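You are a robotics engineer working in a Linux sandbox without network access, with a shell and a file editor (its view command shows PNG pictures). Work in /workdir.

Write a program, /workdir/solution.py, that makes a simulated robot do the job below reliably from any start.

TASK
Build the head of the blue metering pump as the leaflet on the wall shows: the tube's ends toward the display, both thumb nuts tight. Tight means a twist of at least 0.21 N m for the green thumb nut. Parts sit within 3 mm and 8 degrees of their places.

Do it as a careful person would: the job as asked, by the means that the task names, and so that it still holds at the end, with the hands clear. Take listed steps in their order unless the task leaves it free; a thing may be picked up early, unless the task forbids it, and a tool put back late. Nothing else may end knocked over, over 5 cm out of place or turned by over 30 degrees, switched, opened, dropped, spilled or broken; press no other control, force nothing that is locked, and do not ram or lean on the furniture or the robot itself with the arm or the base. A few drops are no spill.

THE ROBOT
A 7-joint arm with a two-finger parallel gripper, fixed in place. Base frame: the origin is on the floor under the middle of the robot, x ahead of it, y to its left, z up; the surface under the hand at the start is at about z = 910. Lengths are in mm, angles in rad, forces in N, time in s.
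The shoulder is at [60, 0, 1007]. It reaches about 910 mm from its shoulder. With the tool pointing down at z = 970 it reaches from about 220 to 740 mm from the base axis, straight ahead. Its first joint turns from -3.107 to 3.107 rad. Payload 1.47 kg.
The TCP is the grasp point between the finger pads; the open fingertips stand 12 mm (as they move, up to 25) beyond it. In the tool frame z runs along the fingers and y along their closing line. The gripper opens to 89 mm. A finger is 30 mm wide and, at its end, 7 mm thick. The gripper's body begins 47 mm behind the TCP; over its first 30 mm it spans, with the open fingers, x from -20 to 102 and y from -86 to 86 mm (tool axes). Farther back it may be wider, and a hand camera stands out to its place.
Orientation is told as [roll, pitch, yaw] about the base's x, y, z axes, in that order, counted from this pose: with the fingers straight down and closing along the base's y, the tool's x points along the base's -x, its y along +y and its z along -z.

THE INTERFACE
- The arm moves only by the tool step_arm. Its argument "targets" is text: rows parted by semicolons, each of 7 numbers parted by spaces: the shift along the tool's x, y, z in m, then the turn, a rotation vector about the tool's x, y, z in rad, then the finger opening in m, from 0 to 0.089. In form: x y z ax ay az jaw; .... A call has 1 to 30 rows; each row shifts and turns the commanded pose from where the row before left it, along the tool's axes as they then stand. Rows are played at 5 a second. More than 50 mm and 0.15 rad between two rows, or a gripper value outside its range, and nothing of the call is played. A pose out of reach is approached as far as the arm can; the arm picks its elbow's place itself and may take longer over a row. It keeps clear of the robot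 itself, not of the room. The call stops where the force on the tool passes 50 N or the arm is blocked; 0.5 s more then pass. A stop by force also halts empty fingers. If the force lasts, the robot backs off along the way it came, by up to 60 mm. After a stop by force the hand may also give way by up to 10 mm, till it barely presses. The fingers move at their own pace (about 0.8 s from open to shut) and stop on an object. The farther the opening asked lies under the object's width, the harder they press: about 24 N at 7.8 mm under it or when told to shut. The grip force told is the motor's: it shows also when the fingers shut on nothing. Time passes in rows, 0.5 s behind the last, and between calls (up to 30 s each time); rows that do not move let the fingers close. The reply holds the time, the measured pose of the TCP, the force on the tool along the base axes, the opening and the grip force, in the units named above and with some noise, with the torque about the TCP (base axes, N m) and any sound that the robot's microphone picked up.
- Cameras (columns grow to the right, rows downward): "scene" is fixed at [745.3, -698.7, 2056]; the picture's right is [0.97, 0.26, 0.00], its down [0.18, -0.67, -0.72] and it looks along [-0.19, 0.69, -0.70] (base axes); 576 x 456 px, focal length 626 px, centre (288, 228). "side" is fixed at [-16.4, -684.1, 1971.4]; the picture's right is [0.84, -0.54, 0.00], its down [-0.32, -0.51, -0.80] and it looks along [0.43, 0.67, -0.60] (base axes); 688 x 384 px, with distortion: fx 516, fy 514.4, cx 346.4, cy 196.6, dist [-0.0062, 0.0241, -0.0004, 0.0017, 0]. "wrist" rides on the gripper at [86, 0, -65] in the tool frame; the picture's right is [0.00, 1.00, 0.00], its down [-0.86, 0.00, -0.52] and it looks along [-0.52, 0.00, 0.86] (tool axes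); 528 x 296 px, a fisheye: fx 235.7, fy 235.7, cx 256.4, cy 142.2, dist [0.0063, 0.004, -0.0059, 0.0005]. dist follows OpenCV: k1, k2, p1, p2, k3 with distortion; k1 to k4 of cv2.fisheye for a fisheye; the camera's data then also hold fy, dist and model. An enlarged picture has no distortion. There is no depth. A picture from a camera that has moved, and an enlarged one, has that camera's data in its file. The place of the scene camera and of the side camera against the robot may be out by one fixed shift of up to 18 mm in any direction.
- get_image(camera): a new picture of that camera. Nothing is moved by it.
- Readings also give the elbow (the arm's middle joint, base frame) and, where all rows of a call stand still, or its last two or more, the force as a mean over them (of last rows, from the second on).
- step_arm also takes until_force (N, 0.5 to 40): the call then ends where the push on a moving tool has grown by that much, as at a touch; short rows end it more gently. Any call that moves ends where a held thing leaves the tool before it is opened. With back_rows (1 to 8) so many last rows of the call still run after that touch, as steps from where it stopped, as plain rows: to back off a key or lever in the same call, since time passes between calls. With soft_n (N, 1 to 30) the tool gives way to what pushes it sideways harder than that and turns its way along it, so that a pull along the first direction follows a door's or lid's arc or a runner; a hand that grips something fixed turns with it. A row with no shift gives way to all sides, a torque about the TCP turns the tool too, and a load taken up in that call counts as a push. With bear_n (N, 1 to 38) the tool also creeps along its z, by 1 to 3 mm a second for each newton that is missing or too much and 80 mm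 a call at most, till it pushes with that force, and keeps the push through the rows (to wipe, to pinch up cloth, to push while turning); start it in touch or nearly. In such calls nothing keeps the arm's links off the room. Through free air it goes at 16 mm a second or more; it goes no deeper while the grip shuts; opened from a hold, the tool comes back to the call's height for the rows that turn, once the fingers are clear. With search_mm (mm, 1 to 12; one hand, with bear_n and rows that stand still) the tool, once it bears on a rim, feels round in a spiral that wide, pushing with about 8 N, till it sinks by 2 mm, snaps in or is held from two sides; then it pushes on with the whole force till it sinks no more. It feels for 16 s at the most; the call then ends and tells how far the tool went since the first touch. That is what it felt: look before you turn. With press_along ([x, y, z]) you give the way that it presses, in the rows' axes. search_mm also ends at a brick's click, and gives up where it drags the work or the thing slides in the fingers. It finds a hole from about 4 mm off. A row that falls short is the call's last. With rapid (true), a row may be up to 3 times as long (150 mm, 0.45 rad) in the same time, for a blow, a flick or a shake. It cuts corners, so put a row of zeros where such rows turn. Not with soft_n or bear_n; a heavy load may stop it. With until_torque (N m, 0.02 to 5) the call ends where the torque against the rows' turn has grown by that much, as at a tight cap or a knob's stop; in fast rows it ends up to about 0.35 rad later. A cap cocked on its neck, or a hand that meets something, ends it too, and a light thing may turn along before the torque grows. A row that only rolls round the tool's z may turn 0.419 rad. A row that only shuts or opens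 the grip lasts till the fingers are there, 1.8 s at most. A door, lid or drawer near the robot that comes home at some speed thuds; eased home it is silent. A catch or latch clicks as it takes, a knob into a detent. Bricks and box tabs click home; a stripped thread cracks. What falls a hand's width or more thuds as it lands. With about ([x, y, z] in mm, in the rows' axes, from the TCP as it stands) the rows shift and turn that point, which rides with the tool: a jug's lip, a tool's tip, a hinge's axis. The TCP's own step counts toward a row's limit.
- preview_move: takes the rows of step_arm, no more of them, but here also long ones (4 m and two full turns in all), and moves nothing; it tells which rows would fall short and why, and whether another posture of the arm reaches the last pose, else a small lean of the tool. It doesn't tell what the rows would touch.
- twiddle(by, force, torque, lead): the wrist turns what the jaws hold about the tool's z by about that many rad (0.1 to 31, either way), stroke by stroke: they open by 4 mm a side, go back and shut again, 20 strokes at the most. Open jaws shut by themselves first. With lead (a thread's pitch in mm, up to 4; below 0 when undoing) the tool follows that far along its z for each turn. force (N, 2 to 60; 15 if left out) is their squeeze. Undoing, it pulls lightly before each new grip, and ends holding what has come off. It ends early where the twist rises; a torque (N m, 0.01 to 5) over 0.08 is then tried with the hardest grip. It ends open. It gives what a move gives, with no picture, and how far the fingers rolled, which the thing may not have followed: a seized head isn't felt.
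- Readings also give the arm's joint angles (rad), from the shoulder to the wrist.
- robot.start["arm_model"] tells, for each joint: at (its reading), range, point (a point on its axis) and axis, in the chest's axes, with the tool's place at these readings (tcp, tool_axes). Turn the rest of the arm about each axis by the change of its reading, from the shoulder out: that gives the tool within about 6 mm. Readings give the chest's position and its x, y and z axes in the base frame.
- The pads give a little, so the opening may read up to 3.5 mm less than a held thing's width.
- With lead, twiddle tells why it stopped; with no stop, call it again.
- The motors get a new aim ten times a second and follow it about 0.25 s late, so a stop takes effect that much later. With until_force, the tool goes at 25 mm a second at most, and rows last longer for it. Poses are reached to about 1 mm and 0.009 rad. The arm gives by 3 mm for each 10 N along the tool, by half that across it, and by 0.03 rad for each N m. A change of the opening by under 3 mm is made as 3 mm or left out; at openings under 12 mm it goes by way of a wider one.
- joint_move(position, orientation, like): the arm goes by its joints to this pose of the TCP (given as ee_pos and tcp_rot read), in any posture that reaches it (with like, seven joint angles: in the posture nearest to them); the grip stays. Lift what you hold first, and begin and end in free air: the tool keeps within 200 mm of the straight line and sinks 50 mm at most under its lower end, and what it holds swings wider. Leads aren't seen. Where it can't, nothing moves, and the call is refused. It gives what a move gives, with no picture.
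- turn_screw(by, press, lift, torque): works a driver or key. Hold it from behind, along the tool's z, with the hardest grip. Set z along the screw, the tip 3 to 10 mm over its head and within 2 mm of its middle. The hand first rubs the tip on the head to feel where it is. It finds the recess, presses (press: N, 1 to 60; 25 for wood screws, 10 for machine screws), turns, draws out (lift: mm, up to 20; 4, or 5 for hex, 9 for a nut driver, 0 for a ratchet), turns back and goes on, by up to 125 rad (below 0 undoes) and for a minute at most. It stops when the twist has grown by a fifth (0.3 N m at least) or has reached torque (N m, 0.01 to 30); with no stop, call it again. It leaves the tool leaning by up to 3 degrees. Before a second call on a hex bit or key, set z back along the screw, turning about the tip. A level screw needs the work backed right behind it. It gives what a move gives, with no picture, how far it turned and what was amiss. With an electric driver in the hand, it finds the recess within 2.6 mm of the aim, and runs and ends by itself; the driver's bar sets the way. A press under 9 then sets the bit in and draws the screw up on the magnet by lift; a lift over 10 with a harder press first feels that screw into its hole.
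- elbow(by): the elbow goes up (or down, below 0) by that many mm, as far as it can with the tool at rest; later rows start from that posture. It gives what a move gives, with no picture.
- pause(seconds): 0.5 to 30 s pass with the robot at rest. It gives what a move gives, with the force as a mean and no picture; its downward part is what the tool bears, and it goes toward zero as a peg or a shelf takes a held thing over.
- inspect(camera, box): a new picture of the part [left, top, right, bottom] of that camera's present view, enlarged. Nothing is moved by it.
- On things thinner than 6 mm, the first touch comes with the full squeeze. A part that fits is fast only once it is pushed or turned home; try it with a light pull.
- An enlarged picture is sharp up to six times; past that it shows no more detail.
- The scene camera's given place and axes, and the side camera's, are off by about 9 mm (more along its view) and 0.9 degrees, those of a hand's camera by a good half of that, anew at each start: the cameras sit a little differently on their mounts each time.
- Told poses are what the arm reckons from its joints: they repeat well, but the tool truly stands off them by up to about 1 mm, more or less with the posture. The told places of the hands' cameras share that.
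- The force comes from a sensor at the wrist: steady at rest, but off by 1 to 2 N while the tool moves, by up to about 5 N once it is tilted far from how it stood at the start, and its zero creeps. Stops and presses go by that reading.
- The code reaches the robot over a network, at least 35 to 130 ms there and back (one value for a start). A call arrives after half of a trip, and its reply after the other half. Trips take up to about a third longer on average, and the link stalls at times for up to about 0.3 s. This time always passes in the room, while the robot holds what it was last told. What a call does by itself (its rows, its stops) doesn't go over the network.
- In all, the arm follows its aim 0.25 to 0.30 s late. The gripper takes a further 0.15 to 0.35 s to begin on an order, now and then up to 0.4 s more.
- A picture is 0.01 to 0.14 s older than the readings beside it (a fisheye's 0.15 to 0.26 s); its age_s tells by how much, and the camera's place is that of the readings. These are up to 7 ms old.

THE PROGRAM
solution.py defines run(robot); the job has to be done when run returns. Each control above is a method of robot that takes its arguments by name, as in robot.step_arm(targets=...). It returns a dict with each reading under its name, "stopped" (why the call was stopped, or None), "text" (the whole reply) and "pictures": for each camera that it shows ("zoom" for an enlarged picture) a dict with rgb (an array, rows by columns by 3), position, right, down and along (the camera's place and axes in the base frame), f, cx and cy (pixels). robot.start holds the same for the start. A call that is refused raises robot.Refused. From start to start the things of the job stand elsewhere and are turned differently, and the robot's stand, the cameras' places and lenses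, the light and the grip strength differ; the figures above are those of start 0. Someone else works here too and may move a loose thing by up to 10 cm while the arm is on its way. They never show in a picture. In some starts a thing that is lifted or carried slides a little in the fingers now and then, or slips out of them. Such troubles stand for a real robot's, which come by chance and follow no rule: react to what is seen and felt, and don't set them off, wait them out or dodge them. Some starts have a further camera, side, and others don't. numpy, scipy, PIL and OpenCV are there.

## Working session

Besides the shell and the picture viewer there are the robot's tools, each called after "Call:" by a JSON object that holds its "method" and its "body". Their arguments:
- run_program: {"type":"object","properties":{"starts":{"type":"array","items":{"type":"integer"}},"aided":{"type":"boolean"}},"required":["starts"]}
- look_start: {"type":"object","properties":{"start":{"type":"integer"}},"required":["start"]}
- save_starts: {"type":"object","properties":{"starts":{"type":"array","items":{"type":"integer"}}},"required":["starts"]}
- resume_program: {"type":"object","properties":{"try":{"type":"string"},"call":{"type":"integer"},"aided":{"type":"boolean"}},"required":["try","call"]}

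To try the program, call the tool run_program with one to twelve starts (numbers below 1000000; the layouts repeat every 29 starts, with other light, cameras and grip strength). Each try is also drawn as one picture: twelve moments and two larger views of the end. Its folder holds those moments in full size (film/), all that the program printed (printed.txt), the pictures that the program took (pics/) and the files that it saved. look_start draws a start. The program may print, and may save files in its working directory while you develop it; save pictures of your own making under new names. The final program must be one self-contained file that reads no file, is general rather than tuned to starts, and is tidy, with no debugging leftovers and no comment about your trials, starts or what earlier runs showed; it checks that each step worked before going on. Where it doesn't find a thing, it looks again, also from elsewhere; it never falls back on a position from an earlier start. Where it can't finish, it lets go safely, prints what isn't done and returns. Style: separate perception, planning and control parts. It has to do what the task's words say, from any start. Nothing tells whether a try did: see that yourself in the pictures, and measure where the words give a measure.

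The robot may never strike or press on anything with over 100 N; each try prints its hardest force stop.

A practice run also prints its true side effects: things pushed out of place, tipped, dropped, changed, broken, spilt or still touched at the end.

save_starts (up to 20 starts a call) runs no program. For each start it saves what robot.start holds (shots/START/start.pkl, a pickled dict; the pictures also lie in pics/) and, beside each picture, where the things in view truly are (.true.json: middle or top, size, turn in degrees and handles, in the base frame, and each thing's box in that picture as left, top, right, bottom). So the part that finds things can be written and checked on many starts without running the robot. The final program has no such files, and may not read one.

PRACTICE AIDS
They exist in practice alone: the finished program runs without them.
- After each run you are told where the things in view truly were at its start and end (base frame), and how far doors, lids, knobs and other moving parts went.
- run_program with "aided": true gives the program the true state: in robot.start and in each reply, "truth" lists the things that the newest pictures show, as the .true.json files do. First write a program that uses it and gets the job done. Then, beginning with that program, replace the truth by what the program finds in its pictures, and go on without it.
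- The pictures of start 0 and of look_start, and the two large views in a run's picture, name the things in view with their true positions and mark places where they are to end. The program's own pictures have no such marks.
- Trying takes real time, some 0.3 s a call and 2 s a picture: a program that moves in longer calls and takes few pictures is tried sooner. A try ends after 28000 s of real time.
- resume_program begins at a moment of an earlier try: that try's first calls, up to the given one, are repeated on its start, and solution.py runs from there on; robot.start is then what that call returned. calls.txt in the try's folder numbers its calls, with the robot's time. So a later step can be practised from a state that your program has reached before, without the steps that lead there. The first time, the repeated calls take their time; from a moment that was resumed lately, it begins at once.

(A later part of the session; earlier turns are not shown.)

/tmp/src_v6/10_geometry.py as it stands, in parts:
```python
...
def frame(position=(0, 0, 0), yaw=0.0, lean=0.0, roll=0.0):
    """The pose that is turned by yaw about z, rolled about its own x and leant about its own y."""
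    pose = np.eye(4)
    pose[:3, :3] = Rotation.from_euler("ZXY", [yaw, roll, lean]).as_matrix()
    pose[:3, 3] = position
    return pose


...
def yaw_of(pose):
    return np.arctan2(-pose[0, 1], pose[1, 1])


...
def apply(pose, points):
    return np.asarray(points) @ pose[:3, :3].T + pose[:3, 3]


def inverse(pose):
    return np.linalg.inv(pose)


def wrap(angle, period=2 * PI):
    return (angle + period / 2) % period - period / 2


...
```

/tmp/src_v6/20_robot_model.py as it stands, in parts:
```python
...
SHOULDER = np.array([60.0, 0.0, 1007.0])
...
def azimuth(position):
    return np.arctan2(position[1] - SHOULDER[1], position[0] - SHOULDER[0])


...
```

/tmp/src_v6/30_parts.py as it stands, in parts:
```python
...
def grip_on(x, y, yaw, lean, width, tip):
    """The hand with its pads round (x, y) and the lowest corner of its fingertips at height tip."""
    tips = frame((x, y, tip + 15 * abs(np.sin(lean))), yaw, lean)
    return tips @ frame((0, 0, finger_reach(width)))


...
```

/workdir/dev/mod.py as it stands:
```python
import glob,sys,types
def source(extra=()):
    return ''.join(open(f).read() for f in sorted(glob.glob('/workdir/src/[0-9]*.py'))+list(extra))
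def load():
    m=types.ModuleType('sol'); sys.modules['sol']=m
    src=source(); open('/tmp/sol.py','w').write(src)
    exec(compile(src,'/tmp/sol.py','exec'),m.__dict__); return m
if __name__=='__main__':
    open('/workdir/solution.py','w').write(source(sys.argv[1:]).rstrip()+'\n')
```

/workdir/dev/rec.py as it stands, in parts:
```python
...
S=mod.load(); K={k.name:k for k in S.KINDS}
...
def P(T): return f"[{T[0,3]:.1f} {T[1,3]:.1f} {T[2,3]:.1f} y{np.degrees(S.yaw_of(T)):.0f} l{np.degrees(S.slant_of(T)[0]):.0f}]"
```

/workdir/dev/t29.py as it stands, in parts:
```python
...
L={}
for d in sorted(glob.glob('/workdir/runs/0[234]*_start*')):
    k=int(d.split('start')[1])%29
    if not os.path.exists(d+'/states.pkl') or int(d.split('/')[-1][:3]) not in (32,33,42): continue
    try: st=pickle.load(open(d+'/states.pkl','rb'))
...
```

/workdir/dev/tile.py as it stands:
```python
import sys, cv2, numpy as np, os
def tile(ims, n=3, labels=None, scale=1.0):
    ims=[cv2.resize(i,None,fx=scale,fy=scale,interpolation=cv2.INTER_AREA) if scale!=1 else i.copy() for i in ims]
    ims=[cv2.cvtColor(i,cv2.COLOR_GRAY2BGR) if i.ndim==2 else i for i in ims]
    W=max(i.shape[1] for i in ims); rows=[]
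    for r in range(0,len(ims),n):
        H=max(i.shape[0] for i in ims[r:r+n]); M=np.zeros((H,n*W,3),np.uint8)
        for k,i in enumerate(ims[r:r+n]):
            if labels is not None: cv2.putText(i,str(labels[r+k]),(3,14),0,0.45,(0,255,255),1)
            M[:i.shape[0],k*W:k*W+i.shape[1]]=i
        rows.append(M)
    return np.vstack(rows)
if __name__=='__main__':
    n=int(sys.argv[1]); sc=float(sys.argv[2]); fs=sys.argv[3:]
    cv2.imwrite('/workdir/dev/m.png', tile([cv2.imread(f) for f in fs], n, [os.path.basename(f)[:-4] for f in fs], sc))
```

View /workdir/runs/050_start28/film.png

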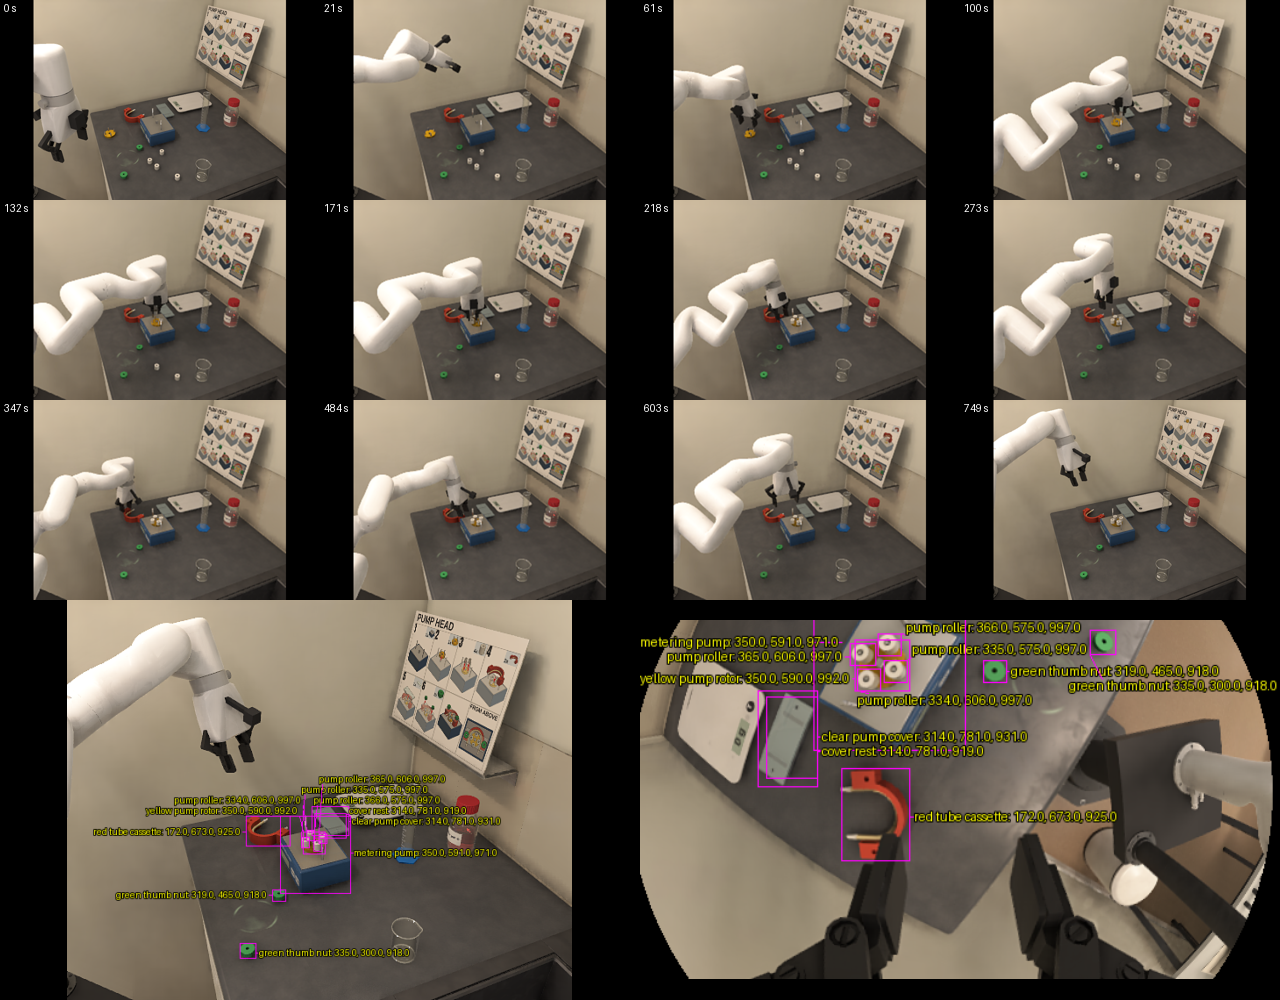

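```bash
cd /workdir/dev; sed -i "s#runs/0\[234\]\*_start\*#runs/0[2345]*_start*#; s#not in (32,33,42)#not in (32,33,42,45,50)#" t29.py; python3 t29.py; python3 - <<'E'
from rec import *
L=pickle.load(open('/tmp/layouts.pkl','rb'))
for k,(pump,loose,cl,w) in sorted(L.items()):
    az=S.azimuth(pump[:3,3]); st=[np.linalg.norm(S.apply(pump,(0,y,0))[:2]-S.SHOULDER[:2]) for y in S.STUDS]
    print(k,f"r{np.linalg.norm(pump[:2,3]-S.SHOULDER[:2]):.0f} rel{np.degrees(S.wrap(S.yaw_of(pump)-az)):.0f} studs",np.round(st), f"yaw {np.degrees(S.yaw_of(pump)):.0f} fwd {S.apply(S.inverse(pump),(0,0,0))[:2]}")
E
```

```text
[0, 1, 2, 3, 4, 5, 6, 7, 8, 9, 10, 11, 12, 13, 14, 15, 16, 17, 18, 19, 20, 21, 22, 23, 24, 25, 26, 27, 28]
0 [514.9 219.6 977.3 y-0 l0] r505 cas r632 (-57,271) y81; cov r650 (119,85) y88; rot r497 (-103,131) y46 small max r 487
1 [349.4 449.0 977.6 y45 l-0] r534 cas r380 (-159,-3) y-175; cov r698 (98,209) y-110; rot r495 (-117,171) y-19 small max r 655
2 [243.4 555.0 977.5 y45 l-0] r585 cas r672 (-44,208) y171; cov r763 (103,175) y-117; rot r510 (-200,132) y-52 small max r 522
3 [515.2 269.8 977.4 y-0 l-0] r529 cas r618 (-68,211) y-28; cov r700 (78,183) y83; rot r387 (-98,-122) y4 small max r 629
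4 [465.5 219.7 978.4 y-0 l-0] r461 cas r557 (-67,223) y94; cov r655 (105,190) y-79; rot r387 (-157,76) y25 small max r 588
5 [514.5 269.6 977.3 y-0 l-0] r528 cas r620 (-46,197) y33; cov r707 (96,174) y84; rot r532 (-191,192) y23 small max r 486
6 [515.1 170.0 977.0 y-0 l0] r486 cas r586 (-23,226) y-114; cov r638 (125,95) y88; rot r359 (-220,102) y-8 small max r 578
7 [514.3 270.4 977.7 y0 l-0] r529 cas r620 (-41,192) y-96; cov r698 (89,168) y-77; rot r505 (-178,152) y32 small max r 627
8 [515.0 170.7 977.6 y-0 l-0] r486 cas r594 (-42,256) y10; cov r658 (99,183) y72; rot r370 (-183,79) y-17 small max r 551
9 [516.1 119.7 978.3 y0 l0] r472 cas r510 (-53,193) y-149; cov r637 (78,227) y87; rot r394 (-213,191) y8 small max r 393
10 [465.4 170.1 978.0 y-0 l-0] r440 cas r476 (-93,189) y23; cov r601 (58,212) y-90; rot r411 (-229,201) y-36 small max r 544
11 [514.9 220.8 977.8 y0 l-0] r506 cas r561 (-52,169) y83; cov r702 (96,215) y86; rot r422 (-197,114) y18 small max r 456
12 [514.2 120.5 978.5 y0 l-0] r470 cas r566 (-22,245) y78; cov r632 (96,189) y-82; rot r354 (-155,69) y-36 small max r 654
13 [466.0 219.3 977.7 y-0 l-0] r461 cas r519 (-140,226) y-3; cov r659 (92,212) y-82; rot r244 (-187,-110) y-16 small max r 625
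14 [514.8 119.5 977.2 y0 l-0] r470 cas r306 (-184,23) y84; cov r625 (81,203) y-78; rot r465 (-130,213) y42 small max r 691
15 [349.9 520.6 978.2 y45 l-0] r596 cas r553 (-136,175) y-24; cov r740 (128,73) y-89; rot r420 (-204,38) y-31 small max r 572
16 [350.4 448.7 978.1 y45 l-0] r534 cas r379 (-173,35) y114; cov r694 (82,230) y-95; rot r567 (-57,212) y-65 small max r 660
17 [242.7 555.0 978.3 y45 l-0] r584 cas r591 (-137,185) y46; cov r757 (44,239) y-109; rot r475 (-165,50) y-33 small max r 605
18 [420.7 519.6 978.1 y45 l0] r633 cas r640 (-95,251) y134; cov r762 (81,181) y-100; rot r459 (-218,104) y-21 small max r 641
19 [514.8 69.5 977.4 y-0 l-0] r460 cas r381 (-158,170) y162; cov r611 (87,212) y74; rot r285 (-182,11) y-27 small max r 594
20 [515.1 218.7 977.6 y-0 l-0] r505 cas r530 (-143,210) y-134; cov r707 (109,207) y-78; rot r356 (-213,41) y-16 small max r 570
21 [464.2 169.2 978.1 y-0 l0] r438 cas r449 (-114,173) y150; cov r580 (65,172) y-85; rot r383 (-23,-211) y-9 small max r 535
22 [448.6 -349.7 978.3 y-45 l0] r523 cas r480 (-115,225) y135; cov r666 (96,220) y59; rot r341 (-184,-74) y23 small max r 632
23 [280.1 519.2 977.2 y45 l-0] r564 cas r389 (-194,-4) y71; cov r744 (96,201) y-63; rot r620 (-115,255) y-67 small max r 553
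24 [243.4 625.8 977.9 y45 l-0] r652 cas r678 (-150,218) y-144; cov r792 (44,184) y-100; rot r567 (-169,86) y-81 small max r 651
25 [465.1 69.4 977.9 y-0 l0] r411 cas r390 (-167,239) y-4; cov r570 (104,187) y-75; rot r398 (-60,128) y-34 small max r 594
26 [350.1 448.5 977.9 y45 l0] r534 cas r370 (-160,-185) y-62; cov r689 (112,158) y-95; rot r455 (-128,116) y-68 small max r 695
27 [278.6 520.0 977.0 y45 l0] r564 cas r613 (-102,233) y-167; cov r743 (110,176) y-73; rot r436 (-93,-136) y-79 small max r 670
28 [350.6 590.2 976.8 y45 l-0] r658 cas r684 (-65,184) y116; cov r821 (110,159) y-90; rot r507 (-213,87) y-86 small max r 601
0 r505 rel-26 studs [484. 530.] yaw -0 fwd [-514.72 -219.9 ]
1 r534 rel-12 studs [526. 548.] yaw 45 fwd [-564.71  -70.95]
2 r585 rel-27 studs [563. 610.] yaw 45 fwd [-564.62 -220.73]
3 r529 rel-31 studs [504. 558.] yaw -0 fwd [-515.33 -269.84]
4 r461 rel-29 studs [438. 489.] yaw -0 fwd [-465.2  -220.42]
5 r528 rel-31 studs [503. 557.] yaw -0 fwd [-514.51 -269.65]
6 r486 rel-21 studs [470. 507.] yaw -0 fwd [-514.9 -170.6]
7 r529 rel-31 studs [504. 558.] yaw 0 fwd [-514.66 -269.73]
8 r486 rel-21 studs [470. 507.] yaw -0 fwd [-515.02 -170.87]
9 r472 rel-15 studs [461. 488.] yaw 0 fwd [-516.17 -119.32]
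10 r440 rel-23 studs [422. 463.] yaw -0 fwd [-465.39 -170.41]
11 r506 rel-26 studs [485. 531.] yaw 0 fwd [-515.04 -220.44]
12 r470 rel-15 studs [459. 486.] yaw 0 fwd [-514.47 -119.98]
13 r461 rel-28 studs [439. 489.] yaw -0 fwd [-465.79 -219.98]
14 r470 rel-15 studs [460. 486.] yaw 0 fwd [-514.96 -119.33]
15 r596 rel-16 studs [584. 612.] yaw 45 fwd [-615.62 -120.46]
16 r534 rel-12 studs [526. 548.] yaw 45 fwd [-565.26  -69.43]
17 r584 rel-27 studs [562. 610.] yaw 45 fwd [-564.25 -220.57]
18 r633 rel-10 studs [625. 644.] yaw 45 fwd [-664.73  -69.92]
19 r460 rel-9 studs [455. 471.] yaw -0 fwd [-514.97  -69.67]
20 r505 rel-26 studs [484. 530.] yaw -0 fwd [-514.96 -219.56]
21 r438 rel-23 studs [421. 461.] yaw -0 fwd [-463.98 -169.61]
22 r523 rel-3 studs [523. 528.] yaw -45 fwd [-564.41  -70.22]
23 r564 rel-22 studs [546. 586.] yaw 45 fwd [-564.89 -170.3 ]
24 r652 rel-29 studs [628. 679.] yaw 45 fwd [-614.89 -270.02]
25 r411 rel-10 studs [405. 423.] yaw -0 fwd [-464.91  -70.48]
26 r534 rel-12 studs [526. 548.] yaw 45 fwd [-564.59  -69.42]
27 r564 rel-22 studs [546. 586.] yaw 45 fwd [-564.91 -169.84]
28 r658 rel-19 studs [643. 677.] yaw 45 fwd [-665.35 -169.24]
```

```bash
cd /workdir/dev; python3 mc.py all 28:28 24:24 18:18 2:2; cat ../runs/050_start28/log.txt | grep -A12 "install cassette" | cut -c1-220 | head -50
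```

```text
28:28 rot r507 x2 l0.12 ro0.0 w0.2 room15 head339 to15 carry15 seat9 top63 | rol r600 x3 l0.15 ro0.0 w1.7 room15 head180 to15 carry13 seat13 top19 | rol r530 x-7 l0.30 ro-0.0 w-0.9 room15 head337 to15 carry14 seat12 top58 | rol r543 x1 l0.15 ro-0.0 w1.0 room15 head287 to15 carry11 seat14 top18 | rol r601 x-3 l0.15 ro0.0 w0.1 room15 head251 to15 carry14 seat15 top65 | BAD cas r684 x-61 l-0.30 ro-0.0 w1.5 room15 head5 to3 carry-4 seat-4 top-15 | BAD cov r821 x-12 l0.60 ro0.0 w1.1 room13 head-122 to-38 carry-32 seat8 top81 | thu r532 x-7 l0.30 ro0.0 w-0.8 room14 head345 to15 carry14 seat15 top118 | thu r408 x-3 l0.15 ro0.0 w-0.0 room15 head407 to15 carry14 seat15 top11 20s
24:24 rot r567 x2 l0.12 ro0.0 w0.2 room15 head284 to15 carry15 seat9 top76 | rol r572 x3 l0.15 ro0.0 w1.5 room14 head229 to15 carry13 seat13 top47 | rol r624 x-2 l0.30 ro0.0 w-0.2 room15 head283 to15 carry14 seat15 top112 | rol r516 x4 l0.30 ro-0.0 w0.9 room15 head344 to15 carry13 seat15 top57 | rol r486 x1 l0.15 ro0.0 w0.5 room15 head349 to15 carry14 seat15 top80 | cas r678 x66 l0.15 ro-0.0 w-0.3 room15 head222 to15 carry14 seat13 top48 | cov r792 x31 l0.30 ro0.2 w0.7 room13 head57 to15 carry14 seat15 top151 | thu r495 x-0 l0.15 ro0.0 w0.1 room15 head352 to15 carry14 seat15 top85 | thu r651 x-7 l0.30 ro-0.0 w-1.2 room15 head170 to15 carry14 seat15 top79 13s
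18:18 rot r459 x0 l-0.00 ro-0.0 w0.7 room15 head342 to15 carry14 seat14 top48 | rol r542 x-4 l0.30 ro-0.0 w0.0 room13 head360 to15 carry14 seat15 top91 | rol r487 x1 l0.15 ro0.0 w0.8 room15 head340 to15 carry11 seat14 top55 | rol r557 x0 l-0.00 ro-0.0 w1.4 room15 head242 to15 carry14 seat15 top62 | rol r627 x-4 l0.15 ro-0.0 w-0.2 room15 head218 to15 carry11 seat14 top42 | cas r640 x-62 l0.15 ro0.0 w-1.3 room6 head106 to6 carry6 seat13 top2 | cov r762 x19 l0.30 ro0.2 w1.0 room15 head82 to15 carry14 seat15 top135 | thu r641 x2 l0.30 ro0.0 w1.1 room10 head202 to15 carry14 seat15 top125 | thu r501 x-3 l0.15 ro-0.0 w0.1 room15 head348 to15 carry14 seat15 top63 12s
2:2 rot r510 x0 l0.00 ro0.0 w-0.2 room15 head300 to15 carry14 seat14 top121 | rol r506 x0 l0.00 ro0.0 w2.5 room13 head295 to15 carry14 seat15 top72 | rol r462 x2 l0.15 ro0.0 w1.0 room15 head354 to15 carry15 seat15 top117 | rol r341 x0 l-0.00 ro0.0 w0.3 room15 head402 to15 carry14 seat15 top124 | rol r523 x-4 l0.15 ro0.0 w-0.5 room13 head322 to15 carry11 seat14 top101 | cas r672 x62 l0.00 ro-0.0 w2.1 room15 head120 to15 carry14 seat13 top106 | cov r763 x10 l0.45 ro0.0 w0.5 room15 head119 to15 carry14 seat15 top176 | thu r437 x0 l0.00 ro-0.0 w0.4 room15 head353 to15 carry14 seat15 top104 | thu r345 x0 l-0.00 ro-0.0 w0.0 room15 head405 to15 carry14 seat15 top42 14s
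#125 t=201.6 install cassette at [353.4 575.0 1084.2 y-180 l9]
  #126 plan_transfer: hand=[232.7 661.0 947.3 y-19 l-17] roll=-0.00 wind=1.50 head=0 room=15.0 seat=[302.4 631.0 1015.1 y135 l-17]
  #126 plan_route: top=1085 room=1.5
  #127 t=218.2 step until_force=8 STOP=stopped in row 28: the force on the tool changed by as much as was ask  [235.4, 653.1, 964.9] w=46.0 F=[-0.2, -0.1, -0.1]
cassette: the hand was stopped on its way
#127 t=218.2 let_go  at [235.4 653.1 964.9 y-22 l-17]
#128 t=221.0 survey  at [194.2 503.3 1209.8 y-22 l-17]
  #163 calibrate: mount=[-3.54 -0.53  2.58 -0.2  -0.14 -0.24]
  #163 map_bench: pump [349.2 591.7 978.1 y45 l-0] cov[313.3 781.5 931.3 y-44 l-0]; cas[169.6 676.1 925.2 y160 l-0]; thu[318.8 466.0 918.1 y-0 l-0]; thu[335.1 301.9 918.1 y-0 l-0]
#163 t=258.2 install cassette at [322.2 537.3 1124.0 y-7 l0]
  #164 plan_transfer: hand=[228.9 659.9 947.3 y160 l17] roll=0.00 wind=-1.67 head=0 room=-5.2 seat=[302.3 631.3 1015.2 y-45 l17]
  #164 plan_route: top=1124 room=-4.5
cassette: there is no free way for the hand
#164 t=273.2 let_go  at [322.2 537.3 1124.1 y-7 l0]
#165 t=275.2 survey  at [290.8 474.4 1210.3 y-7 l0]
  #200 calibrate: mount=[-3.82  0.49  2.17 -0.05 -0.09 -0.27]
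  #200 map_bench: pump [349.0 591.6 978.7 y45 l-0] cov[313.0 781.5 932.0 y-45 l0]; cas[169.8 676.1 925.8 y160 l-0]; thu[318.5 466.6 918.7 y0 l-0]; thu[335.0 302.5 918.7 y0 l-0]
#200 t=312.8 install cassette at [322.5 538.4 1124.0 y-7 l0]
  #201 plan_transfer: hand=[113.3 701.8 948.0 y160 l-9] roll=0.00 wind=-1.84 head=-12 room=15.0 seat=[389.2 544.5 1015.9 y-45 l-9]
  #201 plan_route: top=1124 room=0.3
  #203 t=347.0 step until_force=8 STOP=stopped in row 5: the force on the tool changed by as much as was aske  [119.0, 689.6, 963.1] w=44.8 F=[-0.5, -0.4, 2.2]
cassette: the hand was stopped on its way
#203 t=347.0 let_go  at [119.0 689.6 963.1 y164 l-8]
#204 t=349.8 survey  at [104.9 534.4 1209.9 y163 l-8]
  #239 calibrate: mount=[-3.71  0.01  2.6  -0.14 -0.13 -0.26]
  #239 map_bench: pump [349.2 591.5 978.3 y45 l-0] cov[313.3 781.3 931.7 y-45 l0]; cas[170.7 674.1 925.4 y170 l-0]; thu[318.3 466.4 918.3 y0 l-0]; thu[335.0 302.3 918.3 y0 l0]
#239 t=386.4 install cassette at [322.6 536.8 1124.2 y-7 l-0]
  #240 plan_transfer: hand=[231.8 668.2 947.4 y170 l17] roll=0.00 wind=-1.50 head=16 room=5.6 seat=[302.3 631.1 1015.4 y-45 l17]
  #240 plan_route: top=1124 room=6.0
  LOW ELBOW 241 [56.1, 274.9, 1120.1]
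  #243 identify: cassette off=[1.75 0.83] at [172.48 674.96 925.32] tilt=0 agree=0.84
  #246 refine: cassette off=[ 0.34 -0.5  -0.01] agree=0.73
#247 t=414.2 insert cassette at [233.9 667.6 948.1 y168 l17]
  #247 plan_route: top=1084 room=-6.7
cassette: there is no free way for the hand
#247 t=414.2 let_go  at [233.9 667.6 948.1 y168 l17]
#247 t=414.2 set_down  at [233.9 667.6 948.1 y168 l17]
  #247 plan_route: top=973 room=2.4
#251 t=425.2 survey  at [195.1 517.5 1210.2 y168 l17]
--
#287 t=463.5 install cassette at [322.5 538.1 1123.9 y-7 l0]
  #288 plan_transfer: hand=[233.9 667.7 947.2 y170 l17] roll=0.00 wind=-1.50 head=17 room=5.2 seat=[302.1 631.3 1015.1 y-45 l17]
  #288 plan_route: top=1124 room=6.0
  LOW ELBOW 289 [57.0, 273.0, 1125.0]
  #291 identify: cassette off=[0.23 0.68] at [173.02 674.35 924.97] tilt=0 agree=0.78
  #294 refine: cassette off=[ 0.21 -0.4  -0.09] agree=0.82
#295 t=490.5 insert cassette at [234.5 665.9 946.3 y168 l17]
  #295 plan_route: top=1082 room=-5.5
cassette: there is no free way for the hand
#295 t=490.5 let_go  at [234.5 665.9 946.3 y168 l17]
```

```bash
cd /workdir; python3 - <<'E'
import pickle,numpy as np
s=pickle.load(open('shots/0/start.pkl','rb'))
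import json
print(json.dumps(s['arm_model'],default=lambda x:np.asarray(x).tolist()))
E
cat dev/jl.py | head -40; cat src/42_outline.py | sed -n 60,150p
```

```text
{"at": [-0.6908, -0.25464, 0.22829, 1.38806, 0.06301, 2.00085, 2.69776], "range": [[-3.05433, 3.05433], [-2.02458, 2.05949], [-3.05433, 3.05433], [-0.05236, 3.15905], [-3.05433, 3.05433], [-1.65806, 3.10669], [-3.05433, 3.05433]], "point": [[60.0, 0.0, 0.0], [60.0, 0.0, 0.0], [3.1, 47.0, 283.6], [48.8, 24.7, 296.4], [303.0, -90.6, 509.6], [303.0, -90.6, 509.6], [371.6, -123.2, 412.6]], "axis": [[0.0, 0.0, 1.0], [0.6371, 0.7708, 0.0], [-0.1942, 0.1605, 0.9678], [0.4518, 0.8903, -0.057], [0.821, -0.3899, 0.4171], [0.4289, 0.9034, 0.0003], [0.0003, 0.0001, -1.0]], "slides": [false, false, false, false, false, false, false], "tcp": [371.7, -123.2, 262.8], "tool_axes": [[-1.0, -0.0006, -0.0003], [-0.0006, 1.0, 0.0001], [0.0003, 0.0001, -1.0]]}
import sys,re
run,a,b=sys.argv[1],int(sys.argv[2]),int(sys.argv[3])
for l in open(f'/workdir/runs/{run}/joints.txt'):
    g=re.findall(r'\[[^\]]*\]',l); n=int(l.split()[0])
    if a<=n<=b: print(n,l.split()[1],g[0],g[1],g[2],g[3],l.split(g[3])[-1].strip()[:150])
        offset = offsets[peak + 3] + 0.25 * (a - c) / np.minimum(a - 2 * b + c, -1e-6)
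        self.found = (b > 1.0) & (b >= a) & (b >= c)
        self.pixels = expected + np.where(self.found, offset, 0)[:, None] * self.normals

    def errors(self, pose, mount=None):
        """How far (mm) the outline at this pose lies off the edges."""
        camera = self.view.pose if mount is None else self.view.told @ mount
        pixels = self.view.pixels(apply(inverse(camera) @ pose, self.points))
        return (((pixels - self.pixels) * self.normals).sum(axis=1) / self.scale)[self.found]

    def agreement(self, pose):
        """The share of the visible outline that has an edge right on it."""
        return (np.abs(self.errors(pose)) < max(0.35, 1.2 / self.scale)).sum() / len(self.points)


def adjust(errors, change, doubt, spread):
    """Robust least squares: the change that removes the errors, held back by its prior doubt."""
    doubt = np.asarray(doubt, float)
    for _ in range(4):
        now = errors(change)
        slopes = np.column_stack([(errors(change + step) - now) / 1e-3
                                  for step in np.diag(1e-3 * doubt)])
        weighted = slopes.T / (1 + (now / spread) ** 2) ** 2 / (2 * spread) ** 2
        change = change - doubt * np.linalg.solve(weighted @ slopes + np.eye(len(doubt)),
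                                                  weighted @ now + change / doubt)
    return change


def fit(views, outline, guess, doubt, reaches=(2.5, 1.2, 0.6)):
    """Refines a pose, doubted by so much along and about its own axes; also gives the agreement."""
    change = np.zeros(6)
    for reach in (*reaches, None):
        pose = guess @ nudge(change)
        edges = [Edges(view, outline, pose, reach or 1.2) for view in views
                 if view.sees(apply(pose, outline[:, :3])).mean() > 0.15]
        if not edges:
            return guess, 0.0
        if reach is None:
            return pose, np.mean([each.agreement(pose) for each in edges])
        change = adjust(lambda c: np.concatenate([each.errors(guess @ nudge(c)) for each in edges]),
                        change, doubt, reach / 3)


def refine(views, part, doubt, axes=None, reaches=(2.5, 1.2, 0.6)):
    """Fits a part whose pose is doubted in the given axes (else level ones through its middle)."""
    axes = frame(part.middle) if axes is None else axes
    outline = placed(part.outline(views[0].eye), inverse(axes))
    pose, agreement = fit(views, outline, axes, doubt, reaches)
    return part.moved(pose @ inverse(axes)), agreement


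def refine_freely(views, part):
    """Fits a part that may rest on other things, at any height and slant."""
    return refine(views, replace(part, askew=True), (6, 6, 12, 0.2, 0.2, 0.06),
                  reaches=(8, 5, 3, 2, 1))


def level_doubt(part, shift, turn):
    """The doubt in the pose of a part that rests on a known level."""
    return shift, shift, 0.4, 1e-3, 1e-3, turn if part.turns else 1e-3


def locate(view, part, radius):
    """Finds a part that may have been turned, and shifted by up to the radius, where it lies."""
    step = max(1.3 / part.kind.radius, 0.05)
    yaws = np.arange(-PI / part.turns, PI / part.turns, step) if part.turns else [0.0]
    trials = [part.moved(frame(part.middle, yaw) @ frame(-part.middle)) for yaw in yaws]
    index, shift = match(view, [trial.outline(view.eye) for trial in trials], radius)
    return refine([view], trials[index].moved(shift), level_doubt(part, 2, step))


def find_in_hand(view, held):
    """Finds a part (hand frame) where it sits in the fingers; it may have sagged or slid down."""
    part = held.moved(view.hand)
    found, agreement = refine([view], part, (1.5, 1, 0.4, 0.004, 0.01, 0.01), view.hand)
    if agreement < 0.8:
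        pads = view.hand @ frame((0, 0, -18))
        trials = [part.moved(raised(pads, -slide) @ frame(lean=tilt) @ inverse(pads))
                  for tilt, slide in product(np.arange(-0.3, 0.31, 0.025), range(0, 13, 2))]
        index, _ = match(view, [trial.outline(view.eye) for trial in trials], 1.5)
        slid, better = refine([view], trials[index], (1e-3, 1, 3, 0.004, 0.05, 0.01), pads)
        if better > agreement + 0.12:
            found, agreement = slid, better
    return found.moved(inverse(view.hand)), agreement
```

```bash
cd /workdir/dev; cat > t40.py <<'E'
from rec import *
L=pickle.load(open('/tmp/layouts.pkl','rb'))
def span(hand):
    up=hand[:3,2]; P=hand[:3,3]+S.WRIST_LENGTH*up-S.SHOULDER; a=P-up*(P@up); return np.linalg.norm(P-76*a/np.linalg.norm(a))
pump,loose,cl,w=L[28]
T=[T for _,n,T in loose if n=='cover'][0]; print(P(T))
for roll in (0.2,0.25,0.3):
  for x in (24,36,48,56):
    row=[]
    for lean in (0.3,0.45,0.6,0.75,0.9,1.05):
        best=min((span(T@S.frame((0,0,3),roll=r)@S.grip_on(xx,0,yaw,lean,56,-8.5-15*abs(lean))) for r in(-roll,roll) for xx in (x,-x) for yaw in (0,np.pi)))
        row.append(best)
    print(roll,x,np.round(row))
E
python3 t40.py; python3 - <<'E'
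import json,glob
for f in glob.glob('/workdir/shots/0/**/*scene*.true.json',recursive=True):
    d=json.load(open(f))
    for t in (d if isinstance(d,list) else d.get('things',d)): print(t)
E
ls /workdir/shots
```

```text
[315.3 780.5 927.1 y-45 l0]
0.2 24 [677. 665. 655. 649. 645. 645.]
0.2 36 [673. 661. 652. 646. 643. 643.]
0.2 48 [669. 657. 649. 643. 641. 642.]
0.2 56 [666. 655. 647. 642. 640. 641.]
0.25 24 [666. 654. 646. 640. 638. 640.]
0.25 36 [661. 650. 642. 637. 636. 638.]
0.25 48 [657. 647. 639. 635. 634. 636.]
0.25 56 [655. 645. 637. 633. 632. 635.]
0.3 24 [655. 644. 636. 632. 631. 635.]
0.3 36 [650. 640. 633. 629. 629. 633.]
0.3 48 [646. 636. 630. 626. 627. 631.]
0.3 56 [644. 634. 628. 625. 625. 630.]
{'name': 'yellow pump rotor', 'centre': [412.0, 350.0, 924.0], 'size': [54.0, 54.0, 28.0], 'yaw': 43.0, 'tilt': 0, 'foot_top_z': [910.0, 938.0], 'box': [264, 224, 285, 246]}
{'name': 'pump roller', 'centre': [457.0, 104.0, 919.0], 'size': [19.0, 19.0, 18.0], 'yaw': -21.0, 'tilt': 0, 'foot_top_z': [910.0, 928.0], 'box': [258, 309, 267, 321]}
{'name': 'pump roller', 'centre': [312.0, 78.0, 919.0], 'size': [19.0, 19.0, 18.0], 'yaw': -62.0, 'tilt': 0, 'foot_top_z': [910.0, 928.0], 'box': [193, 304, 202, 316]}
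{'name': 'pump roller', 'centre': [274.0, 333.0, 919.0], 'size': [19.0, 19.0, 18.0], 'yaw': 169.0, 'tilt': 0, 'foot_top_z': [910.0, 928.0], 'box': [216, 225, 224, 235]}
{'name': 'pump roller', 'centre': [547.0, 19.0, 919.0], 'size': [19.0, 19.0, 18.0], 'yaw': 140.0, 'tilt': 0, 'foot_top_z': [910.0, 928.0], 'box': [286, 349, 295, 361]}
{'name': 'red tube cassette', 'centre': [458.0, 492.0, 925.0], 'size': [128.0, 94.0, 30.0], 'yaw': 81.0, 'tilt': 0, 'foot_top_z': [910.0, 940.0], 'box': [288, 181, 328, 222]}
{'name': 'clear pump cover', 'centre': [635.0, 305.0, 931.0], 'size': [128.0, 56.0, 6.0], 'yaw': -92.0, 'tilt': 0, 'foot_top_z': [928.0, 934.0], 'box': [340, 241, 375, 286]}
{'name': 'green thumb nut', 'centre': [368.0, 218.0, 918.0], 'size': [28.0, 28.0, 16.0], 'yaw': -67.0, 'tilt': 0, 'foot_top_z': [910.0, 926.0], 'box': [234, 263, 247, 275]}
{'name': 'green thumb nut', 'centre': [390.0, 138.0, 918.0], 'size': [28.0, 28.0, 16.0], 'yaw': -67.0, 'tilt': 0, 'foot_top_z': [910.0, 926.0], 'box': [232, 290, 245, 303]}
{'name': 'dirty beaker', 'centre': [580.0, -90.0, 946.0], 'size': [54.0, 53.0, 71.0], 'yaw': -30.0, 'tilt': 0, 'foot_top_z': [910.0, 981.0], 'box': [278, 375, 307, 417]}
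0
1
10
11
12
13
14
2
3
4
5
6
7
8
9
```

Call:
{"method": "look_start", "body": {"start": 28}}

```text
time_s: 0.0
ee_pos: [293.1, 129.1, 1194.9]
tcp_rot: [0.0, 0.0, 0.002]
ft_force: [0.0, 0.0, 0.0]
ft_torque: [0.0, 0.0, 0.0]
width: 88.7
grasp_force: 0.0
joint angles: [1.058, -0.642, -0.298, 1.901, -0.185, 1.859, -2.379]
elbow: [7.1, -126.0, 1272.0]
chest position: [-0.2, 0.1, 1006.9]
chest axes: [[1.0, 0.0004, 0.0], [-0.0004, 1.0, 0.0], [0.0, 0.0, 1.0]]
pictures: runs/051_start28/pics/000_scene.png, runs/051_start28/pics/000_wrist.png, runs/051_start28/pics/000_side.png
```

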